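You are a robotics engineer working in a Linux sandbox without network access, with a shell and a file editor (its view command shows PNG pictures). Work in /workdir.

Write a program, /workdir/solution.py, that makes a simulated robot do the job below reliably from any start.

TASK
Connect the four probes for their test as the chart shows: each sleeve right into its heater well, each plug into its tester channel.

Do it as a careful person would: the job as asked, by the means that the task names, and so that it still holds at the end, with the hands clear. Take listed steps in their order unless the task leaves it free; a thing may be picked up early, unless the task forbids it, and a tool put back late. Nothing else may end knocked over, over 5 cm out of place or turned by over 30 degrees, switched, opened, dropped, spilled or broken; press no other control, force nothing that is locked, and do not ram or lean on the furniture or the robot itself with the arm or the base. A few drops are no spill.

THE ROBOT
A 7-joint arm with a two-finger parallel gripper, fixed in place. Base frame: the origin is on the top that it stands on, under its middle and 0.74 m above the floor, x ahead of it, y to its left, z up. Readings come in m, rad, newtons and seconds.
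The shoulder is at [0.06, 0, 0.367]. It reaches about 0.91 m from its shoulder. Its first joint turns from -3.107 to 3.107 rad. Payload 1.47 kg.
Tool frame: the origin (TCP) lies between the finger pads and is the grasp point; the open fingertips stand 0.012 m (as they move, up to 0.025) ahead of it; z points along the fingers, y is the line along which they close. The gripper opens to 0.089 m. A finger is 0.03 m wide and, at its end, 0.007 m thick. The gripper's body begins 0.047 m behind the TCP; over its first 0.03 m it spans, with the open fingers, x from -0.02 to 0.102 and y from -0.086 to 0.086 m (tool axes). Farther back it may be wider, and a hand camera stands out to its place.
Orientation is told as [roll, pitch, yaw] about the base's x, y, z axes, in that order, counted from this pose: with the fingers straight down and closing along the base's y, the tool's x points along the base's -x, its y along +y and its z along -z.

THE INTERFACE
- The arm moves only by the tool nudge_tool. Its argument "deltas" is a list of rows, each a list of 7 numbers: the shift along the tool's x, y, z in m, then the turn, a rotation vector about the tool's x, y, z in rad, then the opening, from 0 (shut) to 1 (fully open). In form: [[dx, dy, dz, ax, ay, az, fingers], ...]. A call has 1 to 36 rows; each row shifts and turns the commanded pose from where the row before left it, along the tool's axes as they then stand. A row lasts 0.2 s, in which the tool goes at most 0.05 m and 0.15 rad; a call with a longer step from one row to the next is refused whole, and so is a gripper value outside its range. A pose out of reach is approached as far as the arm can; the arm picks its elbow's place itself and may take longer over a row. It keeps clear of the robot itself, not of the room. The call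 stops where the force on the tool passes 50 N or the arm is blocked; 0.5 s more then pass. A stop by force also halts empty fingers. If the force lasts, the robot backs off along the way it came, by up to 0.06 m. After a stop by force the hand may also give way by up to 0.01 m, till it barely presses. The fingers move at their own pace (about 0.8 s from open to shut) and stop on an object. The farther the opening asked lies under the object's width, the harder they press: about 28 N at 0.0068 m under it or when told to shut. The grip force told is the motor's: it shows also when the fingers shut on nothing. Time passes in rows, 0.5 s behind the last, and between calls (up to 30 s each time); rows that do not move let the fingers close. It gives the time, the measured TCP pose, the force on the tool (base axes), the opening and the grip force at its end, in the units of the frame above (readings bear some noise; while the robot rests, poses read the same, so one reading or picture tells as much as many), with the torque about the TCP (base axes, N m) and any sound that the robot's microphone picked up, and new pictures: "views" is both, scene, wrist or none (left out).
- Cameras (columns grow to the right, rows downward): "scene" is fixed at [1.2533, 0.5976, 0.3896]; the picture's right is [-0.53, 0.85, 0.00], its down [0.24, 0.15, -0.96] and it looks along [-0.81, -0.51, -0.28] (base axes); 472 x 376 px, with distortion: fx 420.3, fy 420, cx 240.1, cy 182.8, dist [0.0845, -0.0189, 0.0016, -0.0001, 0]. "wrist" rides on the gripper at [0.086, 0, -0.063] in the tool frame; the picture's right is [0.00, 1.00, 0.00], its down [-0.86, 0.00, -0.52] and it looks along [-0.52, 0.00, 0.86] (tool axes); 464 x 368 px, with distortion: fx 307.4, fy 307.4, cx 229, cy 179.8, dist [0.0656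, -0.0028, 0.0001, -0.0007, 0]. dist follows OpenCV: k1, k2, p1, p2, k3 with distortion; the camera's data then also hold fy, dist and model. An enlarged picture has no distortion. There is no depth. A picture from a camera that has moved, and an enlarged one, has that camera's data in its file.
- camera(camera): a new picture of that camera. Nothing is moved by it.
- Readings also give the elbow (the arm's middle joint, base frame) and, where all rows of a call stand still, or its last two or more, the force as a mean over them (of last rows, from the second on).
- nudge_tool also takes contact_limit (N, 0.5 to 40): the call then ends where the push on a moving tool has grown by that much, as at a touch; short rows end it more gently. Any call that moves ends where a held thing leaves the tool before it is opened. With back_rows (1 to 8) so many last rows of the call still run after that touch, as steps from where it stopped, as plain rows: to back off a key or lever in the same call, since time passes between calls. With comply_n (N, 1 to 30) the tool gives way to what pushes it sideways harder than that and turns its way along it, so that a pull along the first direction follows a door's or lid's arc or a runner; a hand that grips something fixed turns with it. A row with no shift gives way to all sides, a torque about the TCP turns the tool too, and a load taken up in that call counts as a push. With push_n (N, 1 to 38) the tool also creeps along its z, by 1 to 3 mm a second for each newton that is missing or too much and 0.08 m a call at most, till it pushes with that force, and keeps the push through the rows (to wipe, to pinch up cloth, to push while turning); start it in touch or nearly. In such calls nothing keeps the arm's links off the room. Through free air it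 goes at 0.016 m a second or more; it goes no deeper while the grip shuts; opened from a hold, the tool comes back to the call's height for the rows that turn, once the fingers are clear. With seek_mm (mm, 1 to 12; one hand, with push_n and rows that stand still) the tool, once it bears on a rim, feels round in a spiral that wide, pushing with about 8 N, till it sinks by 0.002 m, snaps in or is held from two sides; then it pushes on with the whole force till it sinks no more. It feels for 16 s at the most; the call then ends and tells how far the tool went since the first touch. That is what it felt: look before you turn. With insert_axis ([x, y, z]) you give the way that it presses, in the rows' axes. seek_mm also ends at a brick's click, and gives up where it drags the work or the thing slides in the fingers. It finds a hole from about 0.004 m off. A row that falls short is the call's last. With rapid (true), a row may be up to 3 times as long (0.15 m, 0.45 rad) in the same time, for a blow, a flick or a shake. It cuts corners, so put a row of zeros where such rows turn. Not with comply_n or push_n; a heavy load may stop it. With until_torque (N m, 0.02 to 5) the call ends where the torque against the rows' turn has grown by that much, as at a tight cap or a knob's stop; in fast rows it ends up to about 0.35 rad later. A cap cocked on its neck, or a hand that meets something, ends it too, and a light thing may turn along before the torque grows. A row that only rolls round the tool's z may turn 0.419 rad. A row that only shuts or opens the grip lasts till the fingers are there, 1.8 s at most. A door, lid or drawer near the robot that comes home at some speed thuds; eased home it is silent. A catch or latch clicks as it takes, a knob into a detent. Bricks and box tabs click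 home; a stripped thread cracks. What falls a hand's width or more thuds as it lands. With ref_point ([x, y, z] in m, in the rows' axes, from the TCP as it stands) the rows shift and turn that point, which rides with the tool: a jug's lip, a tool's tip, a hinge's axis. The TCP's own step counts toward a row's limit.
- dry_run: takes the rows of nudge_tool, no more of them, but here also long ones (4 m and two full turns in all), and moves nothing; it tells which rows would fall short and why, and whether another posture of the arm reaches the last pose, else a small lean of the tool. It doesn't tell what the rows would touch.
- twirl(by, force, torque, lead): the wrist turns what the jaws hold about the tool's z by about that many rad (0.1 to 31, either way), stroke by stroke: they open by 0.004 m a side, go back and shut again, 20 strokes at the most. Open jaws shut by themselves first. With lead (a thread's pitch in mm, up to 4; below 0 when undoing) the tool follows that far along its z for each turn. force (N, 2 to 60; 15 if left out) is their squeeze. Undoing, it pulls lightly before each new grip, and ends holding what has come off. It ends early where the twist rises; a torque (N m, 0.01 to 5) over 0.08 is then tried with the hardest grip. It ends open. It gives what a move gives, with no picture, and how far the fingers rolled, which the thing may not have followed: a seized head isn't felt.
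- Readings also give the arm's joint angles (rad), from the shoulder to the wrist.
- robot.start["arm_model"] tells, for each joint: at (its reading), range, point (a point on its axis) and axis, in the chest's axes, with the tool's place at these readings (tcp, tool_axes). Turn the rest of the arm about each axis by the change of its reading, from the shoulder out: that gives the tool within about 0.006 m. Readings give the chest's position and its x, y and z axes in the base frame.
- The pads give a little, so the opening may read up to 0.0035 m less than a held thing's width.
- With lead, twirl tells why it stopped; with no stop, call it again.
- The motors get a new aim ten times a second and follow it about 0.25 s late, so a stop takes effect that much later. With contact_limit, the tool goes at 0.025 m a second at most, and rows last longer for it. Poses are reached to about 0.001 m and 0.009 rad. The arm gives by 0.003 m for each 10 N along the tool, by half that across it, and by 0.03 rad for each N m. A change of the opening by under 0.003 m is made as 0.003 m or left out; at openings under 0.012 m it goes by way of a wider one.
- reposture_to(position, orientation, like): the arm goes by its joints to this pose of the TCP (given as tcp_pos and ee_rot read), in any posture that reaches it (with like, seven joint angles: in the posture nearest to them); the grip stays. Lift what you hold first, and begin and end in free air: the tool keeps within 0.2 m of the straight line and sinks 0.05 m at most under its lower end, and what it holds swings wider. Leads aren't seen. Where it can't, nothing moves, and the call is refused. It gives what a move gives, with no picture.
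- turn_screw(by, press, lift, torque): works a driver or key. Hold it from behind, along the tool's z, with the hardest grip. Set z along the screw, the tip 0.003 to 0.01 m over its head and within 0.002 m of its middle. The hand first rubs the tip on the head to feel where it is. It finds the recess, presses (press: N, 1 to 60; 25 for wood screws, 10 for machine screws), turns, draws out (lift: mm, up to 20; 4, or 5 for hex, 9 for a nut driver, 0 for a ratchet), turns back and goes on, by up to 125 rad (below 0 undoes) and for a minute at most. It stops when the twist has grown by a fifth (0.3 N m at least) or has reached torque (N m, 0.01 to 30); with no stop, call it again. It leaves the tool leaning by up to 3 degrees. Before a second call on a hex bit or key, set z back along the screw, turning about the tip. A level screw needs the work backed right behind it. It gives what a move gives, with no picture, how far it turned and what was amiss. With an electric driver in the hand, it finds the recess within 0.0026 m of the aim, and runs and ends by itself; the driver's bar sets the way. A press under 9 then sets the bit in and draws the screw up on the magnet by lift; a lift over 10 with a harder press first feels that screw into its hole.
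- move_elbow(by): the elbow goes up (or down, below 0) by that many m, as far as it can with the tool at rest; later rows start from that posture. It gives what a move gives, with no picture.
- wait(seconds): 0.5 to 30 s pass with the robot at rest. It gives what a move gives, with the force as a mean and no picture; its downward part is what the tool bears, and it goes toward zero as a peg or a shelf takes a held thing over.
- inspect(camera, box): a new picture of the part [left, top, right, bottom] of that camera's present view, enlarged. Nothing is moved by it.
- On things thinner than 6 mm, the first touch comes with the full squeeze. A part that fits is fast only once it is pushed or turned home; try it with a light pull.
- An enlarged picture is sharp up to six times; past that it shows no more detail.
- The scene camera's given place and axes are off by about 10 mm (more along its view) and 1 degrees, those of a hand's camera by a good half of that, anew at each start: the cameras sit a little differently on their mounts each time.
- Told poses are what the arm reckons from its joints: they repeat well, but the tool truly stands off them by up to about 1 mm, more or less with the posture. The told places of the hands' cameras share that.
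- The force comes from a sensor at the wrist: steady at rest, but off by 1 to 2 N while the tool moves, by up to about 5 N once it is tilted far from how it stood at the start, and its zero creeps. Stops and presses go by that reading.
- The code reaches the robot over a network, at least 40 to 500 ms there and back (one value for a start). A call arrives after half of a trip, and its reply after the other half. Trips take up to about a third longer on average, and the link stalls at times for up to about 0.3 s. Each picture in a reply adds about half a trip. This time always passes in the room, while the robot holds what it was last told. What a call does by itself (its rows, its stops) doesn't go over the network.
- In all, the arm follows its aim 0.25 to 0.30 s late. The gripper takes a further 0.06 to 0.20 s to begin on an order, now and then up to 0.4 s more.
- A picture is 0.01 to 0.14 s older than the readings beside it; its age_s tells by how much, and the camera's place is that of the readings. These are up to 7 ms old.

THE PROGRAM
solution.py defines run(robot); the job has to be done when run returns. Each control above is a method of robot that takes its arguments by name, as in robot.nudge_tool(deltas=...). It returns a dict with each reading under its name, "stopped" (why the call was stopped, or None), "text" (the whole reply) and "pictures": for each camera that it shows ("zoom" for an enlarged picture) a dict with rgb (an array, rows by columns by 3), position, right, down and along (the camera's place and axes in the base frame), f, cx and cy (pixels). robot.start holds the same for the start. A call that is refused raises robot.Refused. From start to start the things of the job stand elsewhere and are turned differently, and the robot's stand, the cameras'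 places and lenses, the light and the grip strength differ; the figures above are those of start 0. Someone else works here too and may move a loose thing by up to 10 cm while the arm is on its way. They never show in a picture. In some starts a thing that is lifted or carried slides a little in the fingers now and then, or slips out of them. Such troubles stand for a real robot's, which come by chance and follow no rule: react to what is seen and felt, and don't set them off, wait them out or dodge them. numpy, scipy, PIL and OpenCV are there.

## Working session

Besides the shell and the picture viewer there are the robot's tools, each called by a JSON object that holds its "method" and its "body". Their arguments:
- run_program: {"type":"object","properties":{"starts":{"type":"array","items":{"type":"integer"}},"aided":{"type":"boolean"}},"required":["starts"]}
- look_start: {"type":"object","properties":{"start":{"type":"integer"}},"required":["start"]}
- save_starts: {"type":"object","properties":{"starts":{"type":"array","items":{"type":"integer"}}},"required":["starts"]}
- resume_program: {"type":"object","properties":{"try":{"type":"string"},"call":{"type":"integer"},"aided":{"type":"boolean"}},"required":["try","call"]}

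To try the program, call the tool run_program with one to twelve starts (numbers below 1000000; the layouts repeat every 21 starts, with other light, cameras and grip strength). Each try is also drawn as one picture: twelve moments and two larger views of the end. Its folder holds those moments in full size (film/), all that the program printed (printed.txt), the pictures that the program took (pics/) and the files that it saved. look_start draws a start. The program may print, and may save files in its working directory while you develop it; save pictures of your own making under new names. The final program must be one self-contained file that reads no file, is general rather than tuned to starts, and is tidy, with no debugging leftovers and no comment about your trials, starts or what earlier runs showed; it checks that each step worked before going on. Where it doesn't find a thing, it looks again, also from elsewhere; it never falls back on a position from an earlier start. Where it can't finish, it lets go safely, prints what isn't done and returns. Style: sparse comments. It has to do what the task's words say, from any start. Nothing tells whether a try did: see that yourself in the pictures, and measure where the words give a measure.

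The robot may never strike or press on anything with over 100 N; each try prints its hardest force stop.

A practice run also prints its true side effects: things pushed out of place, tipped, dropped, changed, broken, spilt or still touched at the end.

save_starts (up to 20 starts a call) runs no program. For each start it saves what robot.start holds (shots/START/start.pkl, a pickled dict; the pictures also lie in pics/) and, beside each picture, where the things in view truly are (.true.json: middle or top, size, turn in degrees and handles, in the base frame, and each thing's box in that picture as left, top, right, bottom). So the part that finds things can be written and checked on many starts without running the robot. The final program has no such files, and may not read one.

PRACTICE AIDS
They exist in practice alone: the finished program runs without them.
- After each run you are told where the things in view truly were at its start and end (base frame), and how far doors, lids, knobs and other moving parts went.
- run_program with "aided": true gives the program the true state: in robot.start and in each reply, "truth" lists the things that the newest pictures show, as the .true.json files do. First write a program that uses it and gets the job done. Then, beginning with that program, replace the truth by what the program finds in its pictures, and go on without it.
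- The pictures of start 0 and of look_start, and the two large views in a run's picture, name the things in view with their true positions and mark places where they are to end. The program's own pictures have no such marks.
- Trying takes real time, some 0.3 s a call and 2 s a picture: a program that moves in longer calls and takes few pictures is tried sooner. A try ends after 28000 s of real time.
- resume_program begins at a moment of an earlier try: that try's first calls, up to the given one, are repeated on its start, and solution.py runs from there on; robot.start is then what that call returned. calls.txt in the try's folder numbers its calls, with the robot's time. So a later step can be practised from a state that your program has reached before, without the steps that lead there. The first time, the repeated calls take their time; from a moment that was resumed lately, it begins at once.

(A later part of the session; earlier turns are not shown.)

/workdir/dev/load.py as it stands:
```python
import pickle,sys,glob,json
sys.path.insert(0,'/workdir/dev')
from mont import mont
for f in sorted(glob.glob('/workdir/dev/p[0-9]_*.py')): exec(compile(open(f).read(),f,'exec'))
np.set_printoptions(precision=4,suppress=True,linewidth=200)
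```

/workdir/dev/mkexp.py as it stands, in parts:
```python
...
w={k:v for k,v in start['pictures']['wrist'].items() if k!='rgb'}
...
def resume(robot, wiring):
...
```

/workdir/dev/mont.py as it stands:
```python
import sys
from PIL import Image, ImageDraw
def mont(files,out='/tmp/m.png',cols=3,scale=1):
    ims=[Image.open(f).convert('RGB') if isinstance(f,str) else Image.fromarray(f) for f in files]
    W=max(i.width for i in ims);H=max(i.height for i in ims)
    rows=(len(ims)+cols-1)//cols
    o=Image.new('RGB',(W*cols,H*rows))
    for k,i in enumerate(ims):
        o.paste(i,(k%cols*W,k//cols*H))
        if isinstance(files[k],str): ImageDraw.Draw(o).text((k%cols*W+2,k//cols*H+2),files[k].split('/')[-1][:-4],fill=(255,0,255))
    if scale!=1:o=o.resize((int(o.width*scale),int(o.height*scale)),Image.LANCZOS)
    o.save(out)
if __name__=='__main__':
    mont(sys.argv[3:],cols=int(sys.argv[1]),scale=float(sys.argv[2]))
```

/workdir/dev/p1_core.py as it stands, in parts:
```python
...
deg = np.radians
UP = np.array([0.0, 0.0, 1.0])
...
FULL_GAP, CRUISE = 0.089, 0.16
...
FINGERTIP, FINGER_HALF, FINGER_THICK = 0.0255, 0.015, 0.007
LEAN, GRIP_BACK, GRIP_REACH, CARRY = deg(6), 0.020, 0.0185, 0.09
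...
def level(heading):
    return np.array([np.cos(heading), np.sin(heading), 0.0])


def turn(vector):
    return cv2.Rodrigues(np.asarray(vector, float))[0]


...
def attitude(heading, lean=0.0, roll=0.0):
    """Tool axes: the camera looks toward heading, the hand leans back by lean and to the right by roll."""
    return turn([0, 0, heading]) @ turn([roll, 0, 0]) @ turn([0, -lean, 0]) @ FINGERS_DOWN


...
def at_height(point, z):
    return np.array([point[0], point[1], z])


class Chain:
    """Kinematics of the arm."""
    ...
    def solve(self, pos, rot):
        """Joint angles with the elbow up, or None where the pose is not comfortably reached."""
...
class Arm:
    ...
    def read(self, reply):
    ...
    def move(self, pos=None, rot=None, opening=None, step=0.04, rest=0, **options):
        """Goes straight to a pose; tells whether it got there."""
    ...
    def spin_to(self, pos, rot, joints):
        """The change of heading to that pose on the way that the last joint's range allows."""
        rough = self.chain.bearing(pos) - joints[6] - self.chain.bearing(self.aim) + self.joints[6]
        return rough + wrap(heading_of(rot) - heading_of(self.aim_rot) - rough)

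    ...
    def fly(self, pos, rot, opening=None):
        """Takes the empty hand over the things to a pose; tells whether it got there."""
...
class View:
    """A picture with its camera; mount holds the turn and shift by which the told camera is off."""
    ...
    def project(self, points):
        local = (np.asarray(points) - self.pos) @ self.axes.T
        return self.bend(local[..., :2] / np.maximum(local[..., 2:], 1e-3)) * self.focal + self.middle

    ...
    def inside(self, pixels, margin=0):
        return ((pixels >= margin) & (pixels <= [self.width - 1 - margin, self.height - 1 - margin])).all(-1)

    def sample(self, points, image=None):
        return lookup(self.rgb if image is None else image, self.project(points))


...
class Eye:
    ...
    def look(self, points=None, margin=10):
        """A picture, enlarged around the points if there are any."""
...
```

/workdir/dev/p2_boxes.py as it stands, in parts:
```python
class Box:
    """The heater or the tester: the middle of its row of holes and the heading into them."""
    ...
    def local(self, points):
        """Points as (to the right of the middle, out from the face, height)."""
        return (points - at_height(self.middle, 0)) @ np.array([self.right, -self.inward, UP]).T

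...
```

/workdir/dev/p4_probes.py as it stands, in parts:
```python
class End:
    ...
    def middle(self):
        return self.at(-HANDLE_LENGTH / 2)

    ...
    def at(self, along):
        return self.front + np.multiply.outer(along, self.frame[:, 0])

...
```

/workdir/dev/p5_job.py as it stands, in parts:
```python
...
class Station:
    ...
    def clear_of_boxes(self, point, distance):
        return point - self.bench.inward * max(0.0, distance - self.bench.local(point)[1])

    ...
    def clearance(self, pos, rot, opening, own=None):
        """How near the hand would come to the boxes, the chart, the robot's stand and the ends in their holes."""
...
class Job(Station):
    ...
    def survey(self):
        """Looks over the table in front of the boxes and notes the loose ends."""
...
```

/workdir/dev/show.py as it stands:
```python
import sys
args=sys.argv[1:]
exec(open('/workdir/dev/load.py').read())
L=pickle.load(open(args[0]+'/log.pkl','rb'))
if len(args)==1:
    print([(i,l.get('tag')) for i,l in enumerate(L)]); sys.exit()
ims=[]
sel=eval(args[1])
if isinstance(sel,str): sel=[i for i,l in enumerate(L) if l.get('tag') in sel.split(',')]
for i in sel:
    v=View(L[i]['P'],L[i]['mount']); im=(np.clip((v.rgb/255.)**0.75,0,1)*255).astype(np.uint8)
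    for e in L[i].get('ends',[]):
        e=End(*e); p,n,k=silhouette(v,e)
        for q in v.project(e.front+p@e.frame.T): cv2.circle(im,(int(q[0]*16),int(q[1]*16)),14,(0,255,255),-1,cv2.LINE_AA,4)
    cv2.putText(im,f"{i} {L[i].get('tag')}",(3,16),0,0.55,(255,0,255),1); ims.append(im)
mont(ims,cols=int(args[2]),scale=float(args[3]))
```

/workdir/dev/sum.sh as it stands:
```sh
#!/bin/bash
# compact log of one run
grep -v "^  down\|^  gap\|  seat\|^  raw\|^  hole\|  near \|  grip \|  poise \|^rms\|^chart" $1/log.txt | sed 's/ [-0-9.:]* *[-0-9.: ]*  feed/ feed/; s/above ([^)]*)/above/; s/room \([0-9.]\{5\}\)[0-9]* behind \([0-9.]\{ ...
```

View /tmp/m.png

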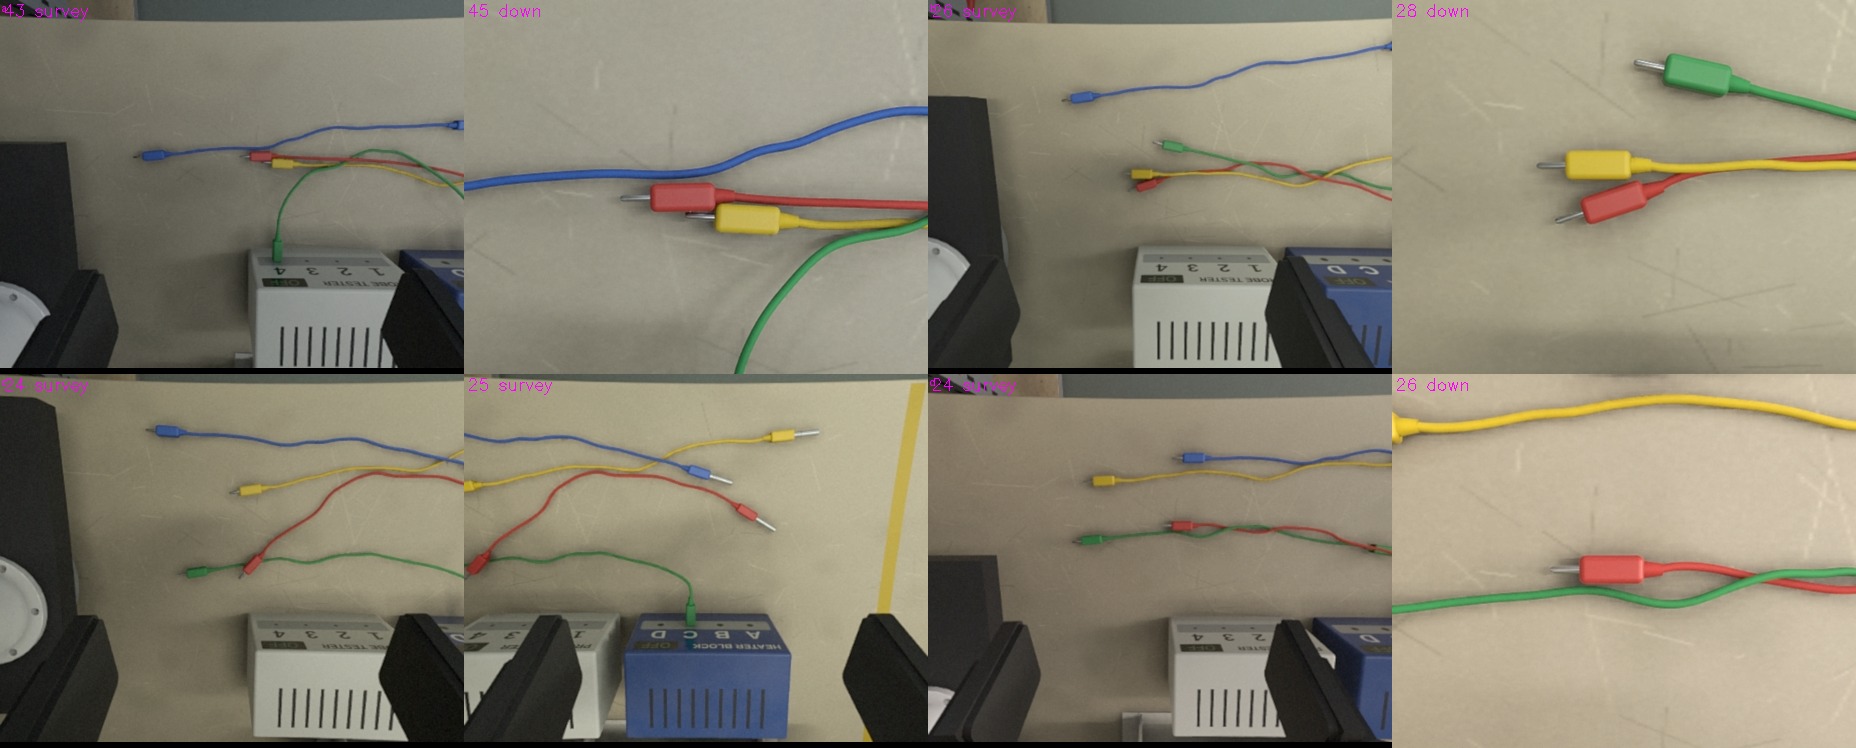

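```bash
cd /workdir; cat dev/mkexp.py; ls dev; grep -n "class Box" -A32 dev/p2_boxes.py | head -50
```

```text
"""mkexp.py run_folder pic_index exp_file : builds solution.py with the state of that moment embedded"""
import sys
args=sys.argv[1:]
exec(open('/workdir/dev/load.py').read())
L=pickle.load(open(args[0]+'/log.pkl','rb')); l=L[int(args[1])]
start=pickle.load(open('/workdir/shots/%s/start.pkl'%args[0].split('start')[1].strip('/'),'rb'))
src=''.join(open(f).read() for f in sorted(glob.glob('/workdir/dev/p[0-9]_*.py')))+open('/workdir/dev/dbg2.py').read()
def lit(x):
    if isinstance(x,np.ndarray): return 'np.array(%r)'%x.tolist()
    if isinstance(x,(tuple,list)): return '['+','.join(lit(v) for v in x)+']'
    if isinstance(x,dict): return '{'+','.join('%r:%s'%(k,lit(v)) for k,v in x.items())+'}'
    if isinstance(x,np.generic): return repr(x.item())
    return repr(x)
w={k:v for k,v in start['pictures']['wrist'].items() if k!='rgb'}
st={k:v for k,v in start.items() if k not in('pictures','truth')}
src+='\nSTART=%s\nWRIST=%s\nBOXES=%s\nMOUNT=%s\nENDS=%s\nPR=%s\n'%(lit(st),lit(w),lit(L[0]['boxes']),lit(l['mount']),lit(l.get('ends',[])),lit((l['p'],l['R'])))
src+='''
def resume(robot, wiring):
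    class R: pass
    r=R(); r.__dict__.update({k:getattr(robot,k) for k in ("nudge_tool","camera","inspect","reposture_to","wait","Refused")})
    r.start=dict(START,pictures=dict(wrist=dict(WRIST,rgb=np.zeros((368,464,3),np.uint8))))
    j=Job(r); a=j.arm; a.read(robot.wait(seconds=0.5)); a.aim,a.aim_rot,a.opening=a.pos,a.rot,0
    j.eye.mount[:]=MOUNT; j.boxes={k:Box(*v) for k,v in BOXES.items()}
    j.bench=Box((j.boxes["sleeve"].middle+j.boxes["plug"].middle)/2,j.boxes["sleeve"].heading)
    j.wiring=dict(zip([(c,k) for k in KINDS for c in COLOURS],wiring))
    return j
'''
src+=open(args[2]).read()
open('/workdir/solution.py','w').write(src)
base.py
bench.py
brief.py
build.sh
cam.py
dbg.py
dbg2.py
e1.py
e2.py
load.py
mkexp.py
mont.py
old_job.py
old_probes.py
p1_core.py
p2_boxes.py
p3_chart.py
p4_probes.py
p5_job.py
setup_quick.py
show.py
sum.sh
t_setup.py
2:class Box:
3-    """The heater or the tester: the middle of its row of holes and the heading into them."""
4-
5-    def __init__(self, middle, heading):
6-        self.middle, self.heading = np.array(middle, float), heading
7-
8-    @property
9-    def inward(self):
10-        return level(self.heading)
11-
12-    @property
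13-    def right(self):
14-        return level(self.heading - np.pi / 2)
15-
16-    @property
17-    def holes(self):
18-        return self.middle + np.outer(np.arange(4) - 1.5, self.right) * HOLE_PITCH
19-
20-    def at(self, right, out, z):
21-        return at_height(self.middle + right * self.right - out * self.inward, z)
22-
23-    def local(self, points):
24-        """Points as (to the right of the middle, out from the face, height)."""
25-        return (points - at_height(self.middle, 0)) @ np.array([self.right, -self.inward, UP]).T
26-
27-    def corners(self, low, high):
28-        return np.array([self.at(*corner) for corner in itertools.product(*zip(low, high))])
29-
30-
31-def dark_spots(view, diameter):
32-    """Middles of round dark spots up to about that many pixels across."""
33-    grey = cv2.GaussianBlur(view.rgb.astype(np.float32).mean(2), (0, 0), max(0.7, diameter / 22))
34-    size = int(diameter * 1.5) // 2 * 2 + 5
```

```bash
cd /workdir; cat > dev/e1.py <<'E'
def run(robot):
    j = resume(robot, [0,1,2,3,2,0,3,1]); a = j.arm; a.opening = FULL_GAP; JOB.append(j)
    def drag(point, top, push, dist=0.06):
        rot = attitude(j.bench.heading + np.pi)
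        pos = j.clear_of_boxes(at_height(point, top + FINGERTIP), 0.026)
        print("clear", j.clearance(pos, rot, 0), a.chain.solve(pos, rot))
        print(a.fly(pos + 0.06 * UP, rot, 0), a.joints)
        a.move(pos + 0.01 * UP, contact_limit=6, step=0.005, rest=1); w = a.wrench
        a.move(pos - 0.003 * UP, contact_limit=3, step=0.002); print("touch", (a.pos - pos) * 1000, a.wrench[0] - w[0], a.stopped)
        for k in range(3):
            a.move(a.aim - dist / 3 * j.bench.inward, push_n=push, step=0.004); print("drag", (a.pos - pos) * 1000, a.wrench[0] - w[0], a.stopped)
        j.eye.look(); robot.camera(camera="scene")
        a.move(a.aim + 0.03 * UP, step=0.01)
        a.move(at_height(a.aim, CRUISE))
        j.survey(); print({k: (e.front[0].round(3), j.bench.local(e.front)[1].round(3), np.degrees(e.heading).round()) for k, (e, _) in j.loose.items() if k[0] == "red"})
    drag(np.array([0.40, -0.021, 0]), 0.005, 5)
    e = j.loose["red", "sleeve"][0]
    drag(e.middle, 0.013, 5)
    pickle.dump(PICS, open("log.pkl", "wb"))
E
python3 dev/mkexp.py runs/018_start11 14 dev/e1.py
```

```text
(no output)
```

{"method": "resume_program", "body": {"try": "runs/018_start11", "call": 49, "aided": true}}

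```text
start 11: the program ran to its end; ended at 134 s after 42 calls; force stops 0; side effects: none; picture: runs/019_start11/film.png
truly, at the start (base frame, m): red probe lead middle [0.378, -0.021, 0.003]; red probe sleeve middle [0.604, -0.021, 0.007], turned 12.0 degrees; red jack plug middle [0.161, -0.019, 0.007], turned 154.0 degrees; blue probe lead middle [0.432, 0.226, 0.003]; blue probe sleeve middle [0.657, 0.211, 0.007], turned -3.0 degrees; blue jack plug middle [0.215, 0.24, 0.007], turned -178.0 degrees; green probe lead middle [0.434, 0.085, 0.003]; green probe sleeve middle [0.657, 0.059, 0.007], turned -4.0 degrees; green jack plug middle [0.222, 0.13, 0.007], turned 160.0 degrees; yellow probe lead middle [0.503, 0.122, 0.004]; yellow probe sleeve middle [0.725, 0.167, 0.007], turned 10.0 degrees; yellow jack plug middle [0.296, 0.06, 0.007], turned -158.0 degrees
truly, at the end (base frame, m): red probe lead middle [0.378, -0.021, 0.003]; red probe sleeve middle [0.604, -0.021, 0.007], turned 12.0 degrees; red jack plug middle [0.161, -0.019, 0.007], turned 154.0 degrees; blue probe lead middle [0.432, 0.226, 0.003]; blue probe sleeve middle [0.657, 0.211, 0.007], turned -3.0 degrees; blue jack plug middle [0.215, 0.24, 0.007], turned -178.0 degrees; green probe lead middle [0.434, 0.085, 0.003]; green probe sleeve middle [0.657, 0.059, 0.007], turned -4.0 degrees; green jack plug middle [0.222, 0.13, 0.007], turned 160.0 degrees; yellow probe lead middle [0.503, 0.122, 0.004]; yellow probe sleeve middle [0.725, 0.167, 0.007], turned 10.0 degrees; yellow jack plug middle [0.296, 0.06, 0.007], turned -158.0 degrees; test chart middle [0.545, -0.293, 0.173], turned 179.0 degrees
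clear 0.0 [-0.052  0.413  0.     2.666 -0.001  0.062  1.522]
True [ 0.059  0.164 -0.098  2.709  0.066  0.276  1.475]
touch [-0.51  1.38 29.2 ] [ 1.   0.4 -0.2] stopped in row 6: the force on the tool changed by as much as was asked; the commanded pose now lies on the row's line, as far along as the tool got
drag [-0.11 20.68 19.8 ] [ 0.9 -0.9  0. ] None
drag [ 0.19 39.88 18.8 ] [-0.4 -3.1  6.3] None
drag [-0.51 59.38 18.6 ] [ 0.2 -3.7  4.7] None
{('red', 'plug'): (0.152, 0.025, -179.0), ('red', 'sleeve'): (0.601, 0.025, 0.0)}
clear 0.0 [-0.035  0.698  0.     1.982 -0.     0.461  1.539]
True [-0.014  0.548 -0.021  2.014  0.021  0.578  1.525]
touch [-0.987 -0.197 29.3  ] [ 0.3 -0.1 -0.5] stopped in row 2: the force on the tool changed by as much as was asked; the commanded pose now lies on the row's line, as far along as the tool got
drag [-0.887 19.703 25.9  ] [ 0.2 -0.1 -0.7] None
drag [-0.887 40.103 15.3  ] [ 0.2 -0.3 -0.8] None
drag [ 0.413 58.303  9.9  ] [-0.7 -3.5  5. ] None
{('red', 'plug'): (0.152, 0.025, -180.0), ('red', 'sleeve'): (0.601, 0.025, -1.0)}
```

```bash
cd /workdir; ls runs/019_start11/pics; python3 dev/mont.py 3 1 $(ls runs/019_start11/pics/*.png | sed -n '3,4p;7,8p')
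```

```text
060_wrist.json
060_wrist.png
074_wrist.json
074_wrist.png
075_scene.json
075_scene.png
084_wrist.json
084_wrist.png
088_wrist.json
088_wrist.png
100_wrist.json
100_wrist.png
101_scene.json
101_scene.png
108_wrist.json
108_wrist.png
113_wrist.json
113_wrist.png
```

View /workdir/runs/019_start11/film.png

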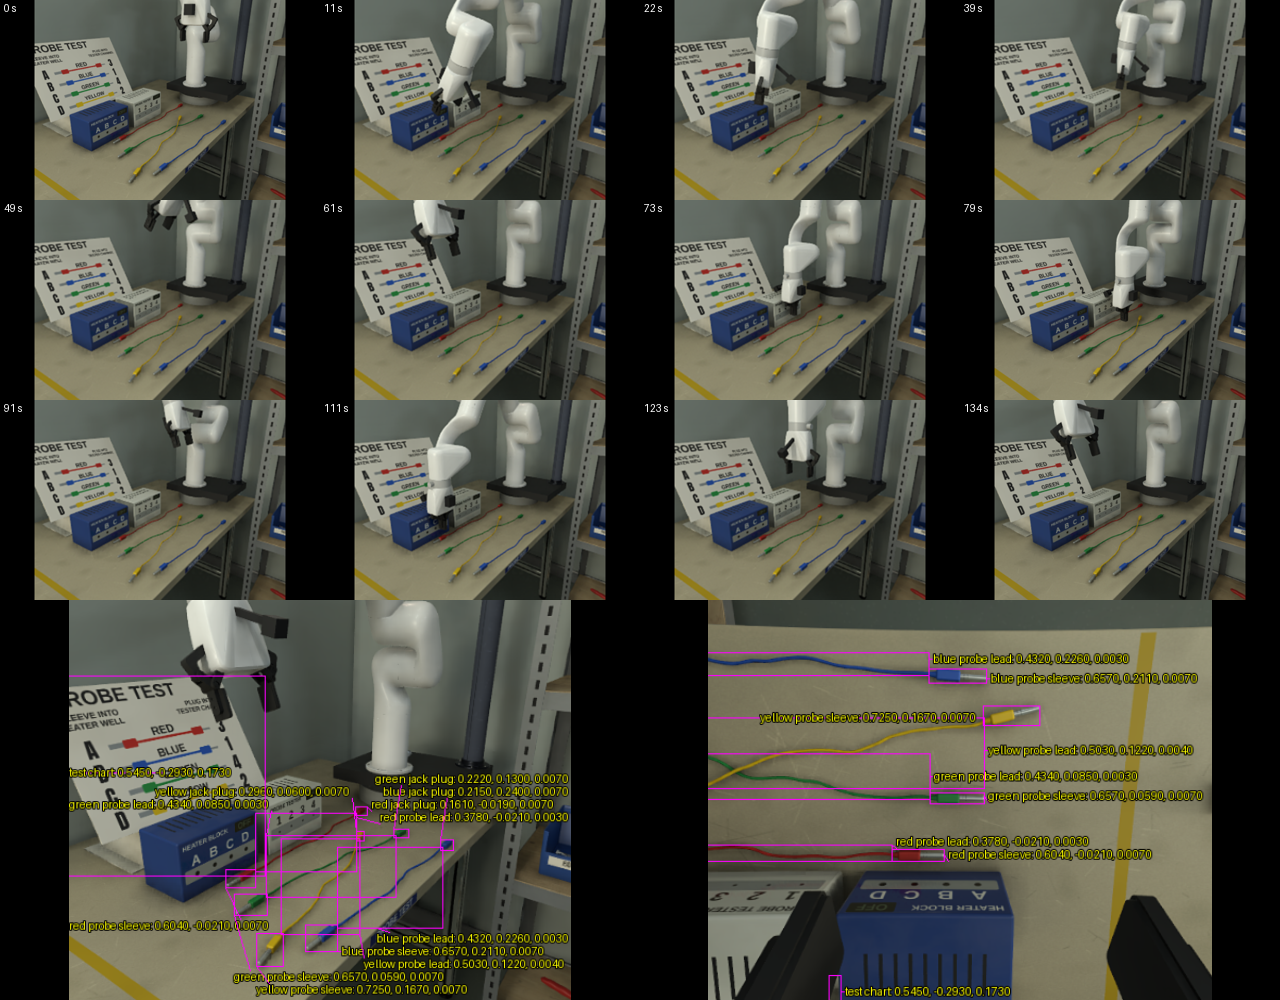

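```bash
cd /workdir; sed -i 's/rot = attitude(j.bench.heading + np.pi)/rot = attitude(j.bench.heading, deg(4))/; s/pos = j.clear_of_boxes(at_height(point, top + FINGERTIP), 0.026)/pos = j.clear_of_boxes(at_height(point, top + 0.001), 0.024) - FINGERTIP * rot[:, 2]; pos = j.clear_of_boxes(pos, 0.029)/' dev/e1.py; python3 dev/mkexp.py runs/018_start11 14 dev/e1.py
```

```text
(no output)
```

{"method": "resume_program", "body": {"try": "runs/018_start11", "call": 49, "aided": true}}

```text
start 11: the program ran to its end; ended at 115 s after 36 calls; force stops 0; side effects: none; picture: runs/020_start11/film.png
truly, at the start (base frame, m): red probe lead middle [0.378, -0.021, 0.003]; red probe sleeve middle [0.604, -0.021, 0.007], turned 12.0 degrees; red jack plug middle [0.161, -0.019, 0.007], turned 154.0 degrees; blue probe lead middle [0.432, 0.226, 0.003]; blue probe sleeve middle [0.657, 0.211, 0.007], turned -3.0 degrees; blue jack plug middle [0.215, 0.24, 0.007], turned -178.0 degrees; green probe lead middle [0.434, 0.085, 0.003]; green probe sleeve middle [0.657, 0.059, 0.007], turned -4.0 degrees; green jack plug middle [0.222, 0.13, 0.007], turned 160.0 degrees; yellow probe lead middle [0.503, 0.122, 0.004]; yellow probe sleeve middle [0.725, 0.167, 0.007], turned 10.0 degrees; yellow jack plug middle [0.296, 0.06, 0.007], turned -158.0 degrees
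truly, at the end (base frame, m): red probe lead middle [0.378, -0.016, 0.003]; red probe sleeve middle [0.604, -0.002, 0.007], turned 16.0 degrees; red jack plug middle [0.161, -0.019, 0.007], turned 155.0 degrees; blue probe lead middle [0.432, 0.226, 0.003]; blue probe sleeve middle [0.657, 0.211, 0.007], turned -3.0 degrees; blue jack plug middle [0.215, 0.24, 0.007], turned -178.0 degrees; green probe lead middle [0.434, 0.085, 0.003]; green probe sleeve middle [0.657, 0.059, 0.007], turned -3.0 degrees; green jack plug middle [0.222, 0.13, 0.007], turned 160.0 degrees; yellow probe lead middle [0.503, 0.122, 0.004]; yellow probe sleeve middle [0.725, 0.167, 0.007], turned 10.0 degrees; yellow jack plug middle [0.296, 0.06, 0.007], turned -158.0 degrees; test chart middle [0.545, -0.293, 0.173], turned 179.0 degrees
clear 0.0 [-0.13   0.416  0.     2.628 -0.666  0.112 -1.036]
True [ 0.161  0.161 -0.183  2.709 -0.143  0.283 -1.45 ]
touch [ 0.382  0.18  -0.738] [ 0.  -0.1  0.9] stopped in row 7: the force on the tool changed by as much as was asked; the commanded pose now lies on the row's line, as far along as the tool got
drag [-0.218 20.18  -3.038] [ 0.1 -0.3 -0.3] None
drag [ 0.382 39.28  -6.238] [-0.3 -3.5  6.1] None
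drag [-0.118 59.08  -6.338] [-1.4 -4.6  7.6] None
{('red', 'sleeve'): (0.6, 0.023, -2.0), ('red', 'plug'): (0.152, 0.025, -179.0)}
clear 0.0070332662521764705 [-0.016  0.694  0.     1.986 -0.156  0.465 -1.445]
True [ 0.089  0.55  -0.101  2.019 -0.03   0.572 -1.546]
touch [ 1.034 -0.6   -2.438] [0.1 0.2 1.5] None
drag [ 1.234 19.8   -3.138] [-0.7 -0.4  4.8] None
drag [-0.066 39.5   -5.238] [ 0.  -0.2 -0.1] None
drag [  0.934  59.1   -14.338] [ 0.1 -0.6  0.3] None
{('red', 'plug'): (0.152, 0.025, -179.0), ('red', 'sleeve'): (0.601, 0.041, 2.0)}
```

```bash
cd /workdir; python3 - <<'E'
import glob,re,collections
C=collections.Counter()
for f in glob.glob('runs/01[78]_*/log.txt'):
    for blk in open(f).read().split('== ')[1:]:
        m=re.search(r'above .*\((0\.\d+), (0\.\d+), (0\.\d+), (-?\d+\.0), (-?0\.\d+)\) (True|False)',blk)
        if not m or '  lead ' in blk or '  gap' not in blk: continue
        z,op,back,skew,roll,fit=m.groups()
        s=re.search(r'SETBACK (.*)',blk)
        C[(abs(float(roll)),abs(float(skew)),float(z)>0.0312,back,'connect' if 'near' in blk else 'shift', s.group(1)[-22:] if s else 'ok')]+=1
for k in sorted(C): print(k,C[k])
E
echo; dev/sum.sh runs/017_start13 200 | sed -n '/green sleeve/,$p' | grep -v "feed" | head -70
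```

```text
(0.0, 0.0, False, '0.003', 'shift', 'ok') 4
(0.0, 0.0, False, '0.02', 'connect', 'its hole as it is held') 1
(0.0, 0.0, False, '0.02', 'connect', 'ok') 172
(0.0, 0.0, False, '0.02', 'connect', 'rs did not close on it') 3
(0.0, 0.0, False, '0.02', 'connect', 'rs hold something else') 1
(0.0, 0.0, False, '0.02', 'shift', 'ok') 12
(0.0, 0.0, False, '0.031', 'shift', 'ok') 6
(0.0, 0.0, True, '0.003', 'shift', 'its lead is caught') 1
(0.0, 0.0, True, '0.003', 'shift', 'ok') 1
(0.0, 0.0, True, '0.003', 'shift', 'rs did not close on it') 1
(0.0, 0.0, True, '0.02', 'shift', 'ok') 21
(0.0, 0.0, True, '0.031', 'shift', 'ok') 1
(0.0, 10.0, False, '0.02', 'connect', 'ok') 17
(0.0, 20.0, False, '0.02', 'connect', 'ok') 1
(0.0, 20.0, False, '0.02', 'shift', 'ok') 1
(0.17, 0.0, False, '0.02', 'shift', 'ok') 7
(0.17, 0.0, False, '0.031', 'shift', 'ok') 2
(0.17, 0.0, True, '0.003', 'shift', 'ok') 1
(0.17, 10.0, False, '0.031', 'shift', 'ok') 1
(0.31, 0.0, False, '0.02', 'shift', 'ok') 3
(0.31, 0.0, True, '0.02', 'shift', 'ok') 4
(0.31, 0.0, True, '0.031', 'shift', 'ok') 1
(0.41, 0.0, False, '0.003', 'shift', 'rs did not close on it') 1
(0.41, 0.0, False, '0.02', 'shift', 'rs did not close on it') 2

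== 431s green sleeve 0  call 284
 [51]  above sleeve [679.5 211.6] 34 0.8 None False
 [52]  lead [0.401 0.1   0.007] -12.0 0.3
  landing [0.415 0.137 0.   ] [-12.3 0.0] room 0.041 behind 0.299
 [53] [54]loose gp(157,176,170) gs(580,172,34) yp(246,232,173) ys(686,175,12)
== 476s green sleeve 0  call 307
 [55]  above sleeve [581.2 176.8] 33 0.72 (0.0317, 0.027, 0.02, 0.0, 0.0) False
  SETBACK no free place to lay it down
 [57] [58]loose gp(157,176,170) gs(580,171,34) yp(246,232,172) ys(686,173,7)
== 493s green sleeve 1  call 320
 [59]  above sleeve [581.6 176.8] 33 0.7 (0.0317, 0.027, 0.02, 0.0, 0.0) False
  SETBACK no free place to lay it down
 [61] [62]loose gp(157,176,170) yp(246,232,172) ys(686,175,11) gs(579,171,35)
== 513s yellow sleeve 0  call 334
 [63]  above sleeve [686.6 179.3] 9 0.84 (0.0281, 0.032, 0.02, -10.0, 0.0) True
 [68] [69]loose gp(150,182,158) yp(297,231,178) gs(558,154,42)
== 578s yellow plug 0  call 378
 [70]  above plug [296.6 237.5] 178 0.82 (0.0281, 0.027, 0.02, 0.0, 0.0) True
 [75] [76]loose gp(149,184,156) gs(557,152,50)
== 638s green sleeve 2  call 417
 [77]  above sleeve [556.0 159.1] 46 0.74 (0.0317, 0.027, 0.02, 0.0, 0.0) False
  SETBACK no free place to lay it down
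 [79] [80]loose gp(149,184,156) gs(554,153,47)
== 654s green sleeve 3  call 430
 [81]  above sleeve [556.1 158.8] 46 0.73 (0.0317, 0.027, 0.02, 0.0, 0.0) False
  SETBACK no free place to lay it down
 [83] [84]loose gp(149,184,156) gs(555,154,48)
== 671s green sleeve 4  call 444
 [85]  above sleeve [555.7 159.0] 46 0.73 (0.0317, 0.027, 0.02, 0.0, 0.0) False
  SETBACK no free place to lay it down
 [87] [88]loose gp(149,184,156) gs(556,152,50)
== 689s green sleeve 5  call 457
 [89]  above sleeve [555.6 159.0] 46 0.74 (0.0317, 0.027, 0.02, 0.0, 0.0) False
  SETBACK no free place to lay it down
 [91] [92]loose gp(149,184,156) gs(557,152,50)
== 708s green sleeve 6  call 471
 [93]  above sleeve [555.7 159.0] 46 0.72 (0.0317, 0.027, 0.02, 0.0, 0.0) False
  landing [0.7   0.136 0.   ] [136.3 90.0] room 0.033 behind 0.02
 [94] [95]loose gp(371,116,170) gs(706,134,117)
== 760s green sleeve 7  call 493
 [96]  above plug [705.9 139.4] 118 0.46 (0.0281, 0.027, 0.02, 0.0, 0.0) True
 [97] [98]  above plug [371.0 121.9] 170 0.86 (0.0281, 0.027, 0.02, 0.0, 0.0) True
  landing [0.295 0.167 0.   ] [170.2 0.0] room 0.068 behind 0.02
 [99] [100]loose gp(293,162,163) gs(694,142,61)
== 810s green sleeve 8  call 518
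 [101]  above sleeve [696.1 147.3] 60 0.65 (0.0281, 0.037, 0.02, -20.0, 0.0) False
  SETBACK no free place to lay it down
 [103] [104]loose gp(293,162,162) gs(694,140,64)
== 827s green plug 0  call 532
 [105]  above plug [293.2 168.5] 162 0.85 (0.0281, 0.027, 0.02, 0.0, 0.0) True
 [111] [112]loose gs(692,143,58)
== 890s green sleeve 9  call 577
 [113]  above sleeve [691.4 148.8] 58 0.6 (0.0281, 0.032, 0.02, -10.0, 0.0) False
  SETBACK no free place to lay it down
 [115] [116]loose gs(690,141,59)
== 906s green sleeve 10  call 590
 [117]  above sleeve [691.4 148.9] 57 0.59 (0.0281, 0.032, 0.02, -10.0, 0.0) False
  SETBACK no free place to lay it down
 [119] [120]loose gs(696,140,74)
== 925s green sleeve 11  call 604
 [121]  above sleeve [692.0 148.9] 54 0.67 (0.0281, 0.032, 0.02, -10.0, 0.0) False
  SETBACK no free place to lay it down
 [123] [124]loose gs(691,141,60)
== 940s green sleeve 12  call 617
 [125]  above sleeve [691.4 148.9] 57 0.59 (0.0281, 0.032, 0.02, -10.0, 0.0) False
  SETBACK no free place to lay it down
 [127] [128]loose gs(692,143,59)
== 958s green sleeve 13  call 631
 [129]  above sleeve [691.4 149.1] 57 0.61 (0.0281, 0.032, 0.02, -10.0, 0.0) False
  SETBACK no free place to lay it down
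```

```bash
cd /workdir; cat > dev/e1.py <<'E'
def run(robot):
    j = resume(robot, [0,1,2,3,2,0,3,1]); a = j.arm; a.opening = FULL_GAP; JOB.append(j)
    pos, rot = np.array([0.264, 0.197, 0.16]), attitude(deg(-7))
    q = a.chain.solve(pos, rot); print(a.joints, q, a.spin_to(pos, rot, q))
    spin = a.spin_to(pos, rot, q); p0, r0 = a.aim, a.aim_rot
    for f in np.linspace(0, 1, 11)[1:]:
        ok = a.move(p0 + f * (pos - p0), turn([0, 0, spin * f]) @ r0, opening=0.016, step=0.048)
        print(round(f, 1), ok, a.joints, a.reply["elbow"], a.stopped)
        if a.stopped: break
    robot.camera(camera="scene")
E
python3 dev/mkexp.py runs/017_start12 29 dev/e1.py
```

```text
(no output)
```

{"method": "resume_program", "body": {"try": "runs/017_start12", "call": 128}}

```text
start 12: the program ran to its end; ended at 202 s after 4 calls; force stops 0; side effects: none; picture: runs/021_start12/film.png
truly, at the start (base frame, m): red probe lead middle [0.386, 0.198, 0.003]; red probe sleeve middle [0.612, 0.188, 0.007], turned 9.0 degrees; red jack plug middle [0.17, 0.205, 0.007], turned 145.0 degrees; blue probe lead middle [0.485, 0.429, 0.003]; blue probe sleeve middle [0.711, 0.432, 0.007], turned 1.0 degrees; blue jack plug middle [0.268, 0.427, 0.007], turned -174.0 degrees; green probe lead middle [0.603, 0.22, 0.003]; green probe sleeve middle [0.827, 0.255, 0.007], turned 22.0 degrees; green jack plug middle [0.389, 0.184, 0.007], turned -168.0 degrees; yellow probe lead middle [0.484, 0.353, 0.003]; yellow probe sleeve middle [0.709, 0.379, 0.007], turned 0.0 degrees; yellow jack plug middle [0.269, 0.327, 0.007], turned -168.0 degrees; test chart middle [0.463, -0.123, 0.173], turned -179.0 degrees
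truly, at the end (base frame, m): red probe lead middle [0.386, 0.193, 0.003]; red probe sleeve middle [0.611, 0.169, 0.007], turned 10.0 degrees; red jack plug middle [0.17, 0.205, 0.007], turned 139.0 degrees; blue probe lead middle [0.485, 0.429, 0.003]; blue probe sleeve middle [0.711, 0.432, 0.007], turned 1.0 degrees; blue jack plug middle [0.268, 0.427, 0.007], turned -174.0 degrees; green probe lead middle [0.67, 0.318, 0.003]; green probe sleeve middle [0.875, 0.249, 0.007], turned -21.0 degrees; green jack plug middle [0.48, 0.262, 0.007], turned -168.0 degrees; yellow probe lead middle [0.484, 0.353, 0.003]; yellow probe sleeve middle [0.709, 0.379, 0.007], turned 0.0 degrees; yellow jack plug middle [0.269, 0.327, 0.007], turned -168.0 degrees; test chart middle [0.463, -0.123, 0.173], turned -179.0 degrees
[ 0.972 -0.709  0.278  3.075 -0.239  0.634  1.372] [ 0.767 -0.287  0.     2.897 -0.     0.532 -2.252] 3.0081467952573933
0.1 True [ 0.995 -0.768  0.138  3.156 -0.311  0.524  1.054] [-0.0359, -0.1349, 0.6141] None
0.2 False [ 1.143 -0.696 -0.15   3.124 -0.632  0.496  1.1  ] [0.0061, -0.138, 0.625] stopped in row 3: the arm was blocked (forearm on something outside); the commanded pose is now the measured one
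```

```bash
cd /workdir; cat > /tmp/t.py <<'E'
exec(open('/workdir/dev/load.py').read())
for r in sorted(glob.glob('runs/01[78]_*')):
    L=pickle.load(open(r+'/log.pkl','rb')); B={k:Box(*v) for k,v in L[0]['boxes'].items()}
    bench=Box((B['sleeve'].middle+B['plug'].middle)/2,B['sleeve'].heading)
    res=[]
    for l in [l for l in L if l.get('tag')=='survey'][:2]:
        v=View(l['P'],l['mount'])
        outs=np.arange(0.15,0.45,0.002); c=bench.local(v.pos)[0]
        pts=np.array([[bench.at(x,o,0) for x in c+np.linspace(-0.15,0.15,31)] for o in outs])
        ins=v.inside(v.project(pts)).all(1)
        g=np.median(np.log(v.sample(pts)+10.),1)
        d=np.linalg.norm(g[4:]-g[:-4],axis=1)*ins[4:]
        res.append((outs[d.argmax()+2].round(3),d.max().round(2),np.sort(d[np.abs(np.arange(len(d))-d.argmax())>6])[-1].round(2),outs[ins][-1].round(3)))
    print(r[-8:],bench.middle[:2].round(2),[tuple(map(float,x)) for x in res])
E
python3 /tmp/t.py
```

```text
7_start0 [0.51 0.  ] [(0.308, 1.08, 0.23, 0.332), (0.306, 1.07, 0.09, 0.332)]
7_start1 [0.56 0.11] [(0.31, 0.92, 0.36, 0.336), (0.312, 0.9, 0.75, 0.336)]
_start10 [0.56 0.05] [(0.306, 1.01, 0.49, 0.336), (0.306, 1.01, 0.66, 0.336)]
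_start12 [0.51 0.16] [(0.31, 1.14, 0.64, 0.322), (0.306, 1.1, 0.73, 0.322)]
_start13 [0.51 0.01] [(0.306, 1.15, 0.28, 0.328), (0.31, 1.05, 0.11, 0.33)]
7_start3 [0.56 0.06] [(0.306, 1.04, 0.19, 0.342), (0.31, 1.03, 0.34, 0.344)]
7_start4 [0.56 0.05] [(0.31, 1.0, 0.18, 0.33), (0.31, 1.04, 0.43, 0.33)]
7_start5 [ 0.56 -0.05] [(0.31, 1.07, 0.23, 0.318), (0.31, 1.11, 0.12, 0.318)]
7_start6 [0.51 0.06] [(0.31, 1.17, 0.22, 0.328), (0.308, 1.09, 0.15, 0.328)]
7_start7 [0.46 0.  ] [(0.308, 1.33, 0.16, 0.324), (0.308, 1.24, 0.17, 0.322)]
7_start8 [0.46 0.11] [(0.31, 1.1, 0.44, 0.332), (0.31, 1.08, 0.9, 0.332)]
7_start9 [0.51 0.01] [(0.31, 0.96, 0.24, 0.336), (0.31, 0.93, 0.09, 0.336)]
_start11 [ 0.51 -0.04] [(0.31, 0.89, 0.37, 0.336), (0.308, 0.9, 0.23, 0.338)]
_start14 [ 0.56 -0.04] [(0.31, 0.98, 0.19, 0.32), (0.31, 0.99, 0.25, 0.322)]
_start15 [0.56 0.1 ] [(0.306, 0.93, 0.19, 0.332), (0.31, 0.88, 0.73, 0.334)]
_start16 [0.46 0.06] [(0.31, 1.03, 0.2, 0.342), (0.31, 0.96, 0.11, 0.344)]
_start17 [ 0.61 -0.05] [(0.31, 0.97, 0.12, 0.336), (0.31, 1.08, 0.19, 0.334)]
_start18 [0.46 0.11] [(0.31, 1.12, 0.6, 0.334), (0.31, 1.08, 0.79, 0.334)]
_start19 [0.56 0.01] [(0.308, 0.95, 0.13, 0.336), (0.306, 0.94, 0.12, 0.334)]
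_start20 [0.51 0.11] [(0.31, 0.9, 0.15, 0.318), (0.31, 0.82, 0.17, 0.318)]
_start21 [0.51 0.01] [(0.31, 0.93, 0.26, 0.338), (0.308, 0.86, 0.14, 0.334)]
_start23 [0.51 0.06] [(0.308, 0.97, 0.81, 0.33), (0.31, 0.94, 0.35, 0.334)]
_start25 [0.56 0.06] [(0.31, 0.91, 0.17, 0.336), (0.306, 0.98, 0.48, 0.338)]
_start34 [0.51 0.  ] [(0.31, 0.94, 0.25, 0.34), (0.31, 0.88, 0.14, 0.338)]
```

```bash
cd /workdir; cat > /tmp/t.py <<'E'
exec(open('/workdir/dev/load.py').read())
ch=Chain(pickle.load(open('shots/11/start.pkl','rb')))
for r in np.arange(0.18,0.32,0.02):
    print(round(r,2),[ (lambda q: None if q is None else (round(float(q[1]),2),round(float(q[3]),2)))(ch.solve(np.array([0.06,0,z])+r*level(0.6),attitude(np.pi,l))) for l in (0,LEAN) for z in (0.028,0.09,0.16,0.25,0.33)])
import collections
Q=[]
for r in sorted(glob.glob('runs/01[78]_*')):
    L=pickle.load(open(r+'/log.pkl','rb'))
    for l in L:
        if l['q'][3]>2.98: Q.append((r[-7:],l.get('tag'),l['p'].round(2),l['q'].round(2)))
for q in Q: print(*q)
E
python3 /tmp/t.py | cut -c1-200 | head -50
```

```text
0.18 [None, None, None, (-1.14, 3.05), (-1.14, 2.82), (0.31, 3.09), None, None, (-1.0, 2.99), (-1.03, 2.77)]
0.2 [(0.35, 3.09), None, None, (-1.01, 3.01), (-1.04, 2.79), (0.33, 2.87), None, (-0.6, 3.09), (-0.89, 2.94), (-0.94, 2.73)]
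0.22 [(0.34, 3.03), None, None, (-0.89, 2.96), (-0.95, 2.75), (0.34, 2.85), (-0.1, 3.04), (-0.49, 3.03), (-0.77, 2.89), (-0.85, 2.69)]
0.24 [(0.34, 2.98), (-0.07, 3.05), (-0.48, 3.04), (-0.77, 2.91), (-0.85, 2.71), (0.34, 2.83), (-0.04, 2.97), (-0.4, 2.96), (-0.67, 2.83), (-0.76, 2.65)]
0.26 [(0.35, 2.92), (-0.01, 2.98), (-0.38, 2.98), (-0.67, 2.85), (-0.76, 2.67), (0.35, 2.8), (0.01, 2.91), (-0.32, 2.9), (-0.58, 2.78), (-0.67, 2.6)]
0.28 [(0.36, 2.86), (0.03, 2.92), (-0.3, 2.91), (-0.58, 2.79), (-0.68, 2.62), (0.36, 2.76), (0.06, 2.84), (-0.24, 2.83), (-0.49, 2.72), (-0.59, 2.55)]
0.3 [(0.38, 2.79), (0.08, 2.85), (-0.23, 2.85), (-0.49, 2.74), (-0.6, 2.57), (0.38, 2.71), (0.1, 2.77), (-0.17, 2.77), (-0.41, 2.66), (-0.52, 2.5)]
0.32 [(0.4, 2.73), (0.12, 2.78), (-0.16, 2.78), (-0.41, 2.68), (-0.52, 2.52), (0.4, 2.65), (0.15, 2.71), (-0.11, 2.7), (-0.34, 2.6), (-0.44, 2.44)]
_start0 down [0.38 0.06 0.2 ] [-0.   -0.48  0.32  3.03  0.18  0.25  0.14]
_start0 down [0.36 0.06 0.2 ] [ 0.15 -0.54  0.06  3.05  0.45  0.33 -0.73]
start10 down [0.28 0.13 0.2 ] [ 0.26 -0.65  0.1   3.03  0.61  0.73 -1.68]
start12 down [0.2  0.22 0.2 ] [ 0.97 -0.71  0.28  3.08 -0.24  0.63  1.37]
start13 down [0.36 0.07 0.2 ] [ 0.13 -0.57  0.17  3.08 -0.02  0.28  0.31]
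start13 down [0.36 0.07 0.2 ] [ 0.25 -0.52 -0.05  3.05  0.29  0.29 -0.58]
start13 down [0.36 0.07 0.2 ] [ 0.25 -0.54 -0.03  3.06  0.29  0.3  -0.57]
_start3 down [0.34 0.12 0.2 ] [ 0.19 -0.56  0.33  3.06  0.02  0.31  0.49]
_start3 down [0.27 0.11 0.2 ] [ 0.2  -0.74  0.05  3.07  0.55  0.8  -1.72]
_start4 down [0.36 0.1  0.2 ] [ 0.28 -0.5   0.08  3.04  0.38  0.27 -0.51]
_start4 down [0.14 0.32 0.2 ] [ 1.33 -0.43 -0.01  2.99  0.35  0.25 -0.58]
_start5 down [0.37 0.   0.2 ] [ 0.09 -0.53 -0.17  3.03  0.31  0.36 -0.89]
_start5 down [0.34 0.   0.2 ] [ 0.06 -0.66 -0.18  3.1   0.22  0.42 -0.82]
_start5 down [ 0.36 -0.    0.2 ] [ 0.05 -0.55 -0.14  3.04  0.35  0.38 -0.92]
_start7 down [0.3  0.13 0.2 ] [ 0.27 -0.59  0.03  2.99  0.55  0.71 -1.7 ]
_start7 down [0.3  0.09 0.2 ] [ 0.18 -0.62 -0.04  3.01  0.48  0.76 -1.78]
_start7 near [0.25 0.12 0.09] [ 0.58 -0.06 -0.02  3.01  0.14  0.3   0.25]
_start7 down [0.18 0.21 0.2 ] [ 1.23 -0.72  0.05  3.08 -0.46  0.73  1.6 ]
_start7 near [0.21 0.17 0.09] [ 0.87 -0.06 -0.03  3.    0.19  0.29  0.3 ]
_start8 down [0.28 0.14 0.2 ] [ 0.58 -0.67 -0.25  3.06  0.29  0.63 -1.42]
_start8 down [0.19 0.21 0.2 ] [ 1.22 -0.74  0.05  3.09 -0.46  0.74  1.58]
_start9 down [0.35 0.05 0.2 ] [ 0.12 -0.59  0.09  3.08  0.48  0.35 -0.74]
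_start9 down [0.29 0.07 0.2 ] [ 0.13 -0.67 -0.09  3.03  0.42  0.8  -1.8 ]
start11 down [0.1  0.32 0.2 ] [ 1.46 -0.48  0.    3.03  0.16  0.24 -0.25]
start14 down [0.35 0.   0.2 ] [ 0.04 -0.64 -0.12  3.09  0.3   0.41 -0.85]
start16 down [0.36 0.11 0.2 ] [ 0.52 -0.5  -0.29  3.04 -0.16  0.26 -0.13]
start16 down [0.26 0.17 0.2 ] [ 0.46 -0.68  0.11  3.06  0.62  0.66 -1.5 ]
start16 down [0.28 0.15 0.2 ] [ 0.44 -0.6  -0.02  3.01  0.52  0.65 -1.55]
start16 down [0.26 0.14 0.2 ] [ 0.28 -0.74  0.14  3.08  0.63  0.76 -1.63]
start17 down [0.36 0.01 0.2 ] [ 0.12 -0.56 -0.17  3.05  0.26  0.36 -0.79]
start18 down [0.15 0.21 0.2 ] [ 1.46 -0.78 -0.02  3.08 -0.49  0.85  1.78]
start19 down [0.26 0.04 0.2 ] [-0.06 -0.8  -0.08  3.09  0.37  0.93 -1.93]
start20 down [0.27 0.15 0.2 ] [ 0.35 -0.72  0.12  3.07  0.62  0.72 -1.58]
start21 down [0.38 0.06 0.2 ] [ 0.   -0.48  0.3   3.02  0.16  0.26  0.15]
start23 down [0.25 0.18 0.2 ] [ 0.46 -0.7   0.21  3.06  0.7   0.67 -1.47]
start25 down [0.36 0.1  0.2 ] [ 0.29 -0.51  0.1   3.04  0.38  0.28 -0.49]
start34 down [0.36 0.06 0.2 ] [ 0.2  -0.55  0.02  3.07 -0.24  0.29  0.44]
start34 down [0.36 0.06 0.2 ] [ 0.14 -0.53  0.06  3.04  0.45  0.33 -0.73]
start34 down [0.28 0.05 0.2 ] [-0.02 -0.69 -0.06  3.03  0.4   0.87 -1.91]
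start34 down [0.25 0.18 0.2 ] [ 0.44 -0.7   0.2   3.06  0.7   0.68 -1.5 ]
```

```bash
cd /workdir; grep -v "seat\|loose" runs/017_start4/log.txt | awk '/^== /{p=($3=="yellow" && $4=="sleeve")} p' | cut -c1-210
```

```text
== 546s yellow sleeve 0  call 332
 [71]  lead [0.756 0.155 0.007] -13.0 0.075
  landing [0.72  0.184 0.   ] [-12.6 0.0] room 0.03569116992808687 behind 0.07510730570682393
  down [-0.1 0.1 1.0] None [-0.3 -1.0 -0.9]
  gap 0.0036
== 592s yellow sleeve 0  call 352
 [74]  above ('yellow', 'sleeve') sleeve [722.0 196.1] -6 0.53 (0.0281, 0.027, 0.02, 0.0, 0.0) True
 [75]< [0.4 2.7 1.9] tilt 89 >  near [720.8 193.7 7.5] [-10.4 -13.5] 0.47 1.0
  down [0.693 0.387 0.293] None [-0.9 -0.8 -0.9]
  gap 0.0185
  SETBACK the fingers did not close on it
== 631s yellow sleeve 1  call 373
 [79]  above ('yellow', 'sleeve') sleeve [722.7 195.5] -7 0.52 (0.0281, 0.027, 0.02, 0.0, 0.0) True
 [80]< [0.8 3.2 -1.3] tilt 89 >  near [721.8 193.2 10.5] [-10.5 -6.1] 0.46 1.0
  down [ 0.793  0.007 -0.266] None [-0.4 -0.7 -1.0]
  gap 0.0185
  SETBACK the fingers did not close on it
== 806s yellow sleeve 2  call 480
 [98]  above ('yellow', 'sleeve') sleeve [723.2 193.9] -7 0.53 (0.0281, 0.027, 0.02, 0.0, 0.0) True
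 [99]< [0.4 2.7 -1.1] tilt 89 >  near [722.2 191.6 10.3] [-11.2 -5.7] 0.48 1.0
  down [0.086 0.4   0.243] None [-1.0 -0.5 -1.0]
  gap 0.0185
  SETBACK the fingers did not close on it
== 843s yellow sleeve 3  call 500
 [103]  above ('yellow', 'sleeve') sleeve [723.6 193.2] -7 0.53 (0.0281, 0.027, 0.02, 0.0, 0.0) True
  landing [0.705 0.244 0.   ] [-6.8 0.0] room 0.027793493215696085 behind 0.02
  down [0.179 0.349 0.372] None [-0.8 -0.5 -1.0]
  gap 0.0185
== 946s yellow sleeve 4  call 560
 [113]  above ('yellow', 'sleeve') sleeve [708.5 245.3] -6 0.51 (0.0281, 0.027, 0.02, 0.0, 0.0) True
 [114]< [0.7 2.7 -0.7] tilt 90 >  near [708.0 245.5 9.8] [-6.1 -3.5] 0.48 1.0
  down [-0.308  0.148 -0.391] None [-1.0 -0.7 -0.9]
  gap 0.0137
 [115]< [5.5 5.2 -3.7] tilt 90 >  grip [-4.3 -4.5 0.0] 0.0 0.11
  SETBACK the fingers hold something else
== 982s yellow sleeve 5  call 583
 [119]  above ('yellow', 'sleeve') sleeve [709.5 243.3] -5 0.54 (0.0281, 0.027, 0.02, 0.0, 0.0) True
 [120]< [0.9 2.4 -2.0] tilt 90 >  near [708.9 241.8 11.1] [-7.2 -2.5] 0.48 1.0
  down [ 0.076 -0.036  0.393] None [-0.5 -0.9 -1.0]
  gap 0.0143
 [121]< [7.0 5.0 -3.7] tilt 90 >  grip [-3.5 -3.5 0.0] 0.0 0.19
  raw [4.0 1.4 -3.7] 15.7 0.35 0.42
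 [122]< [4.0 3.0 -8.3] tilt 90 >  poise [-0.7 1.2 11.1] 15.5 0.014 [-0.5 -0.8 -1.3]
  SETBACK it cannot go into its hole as it is held
== 1043s yellow sleeve 6  call 613
 [126]  above ('yellow', 'sleeve') sleeve [709.8 239.4] -12 0.78 (0.0281, 0.027, 0.02, 0.0, 0.0) True
 [127]< [-0.1 2.8 0.2] tilt 88 >  near [709.5 239.4 7.9] [-12.2 -5.9] 0.71 0.93
  down [ 0.529  0.223 -0.328] None [-0.8 -1.0 -1.1]
  gap 0.0132
 [128]< [3.3 3.6 -2.5] tilt 87 >  grip [-2.3 -2.7 0.0] 0.0 0.2
  raw [0.4 2.9 1.3] -7.4 0.57 0.51
 [129]< [3.1 -0.0 -2.2] tilt 87 >  poise [-0.0 2.9 -4.8] -7.4 0.0132 [-0.6 -0.9 -1.5]
  raw [5.2 0.8 -2.5] 4.6 0.61 0.69
 [130]< [2.9 -0.4 -2.4] tilt 95 >  poise [0.6 0.4 3.4] 4.5 0.0132 [-0.6 -0.9 -1.6]
  raw [4.5 1.4 -2.5] -0.2 0.59 0.67
 [131]< [2.3 -0.0 -1.8] tilt 90 >  poise [1.4 1.2 -0.7] -0.1 0.0132 [-0.7 -1.1 -1.6]
  hole [ 0.3  0.  -0.1] 0.16
 -2.8:0 -2.8:1 -2.8:3 -2.8:5 -2.8:7 -2.8:10  feed [ 0.288 -0.47 ] NOSNAP 
 [132]  short [-0.3 -5.7 -0.2] [-0.8 -1.0 -1.5] None
  short [-0.7 -19.1 2.3] [-0.6  0.8 -0.9] stopped in row 3: it sank and bears again, or is held from t
  seek [-0.3 -16.5 1.5] stopped in row 3: it sank and bears again, or is held from two sides; 
 16.1:-2 16.2:2 16.5:7 17.1:9 17.4:11 18.0:14 25.4:9 29.0:9  feed [0.3 1.7] snap 
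```

```bash
cd /workdir; python3 dev/show.py runs/017_start4 "[74,75,113,114,115,127,128,131]" 4 1
```

```text
(no output)
```

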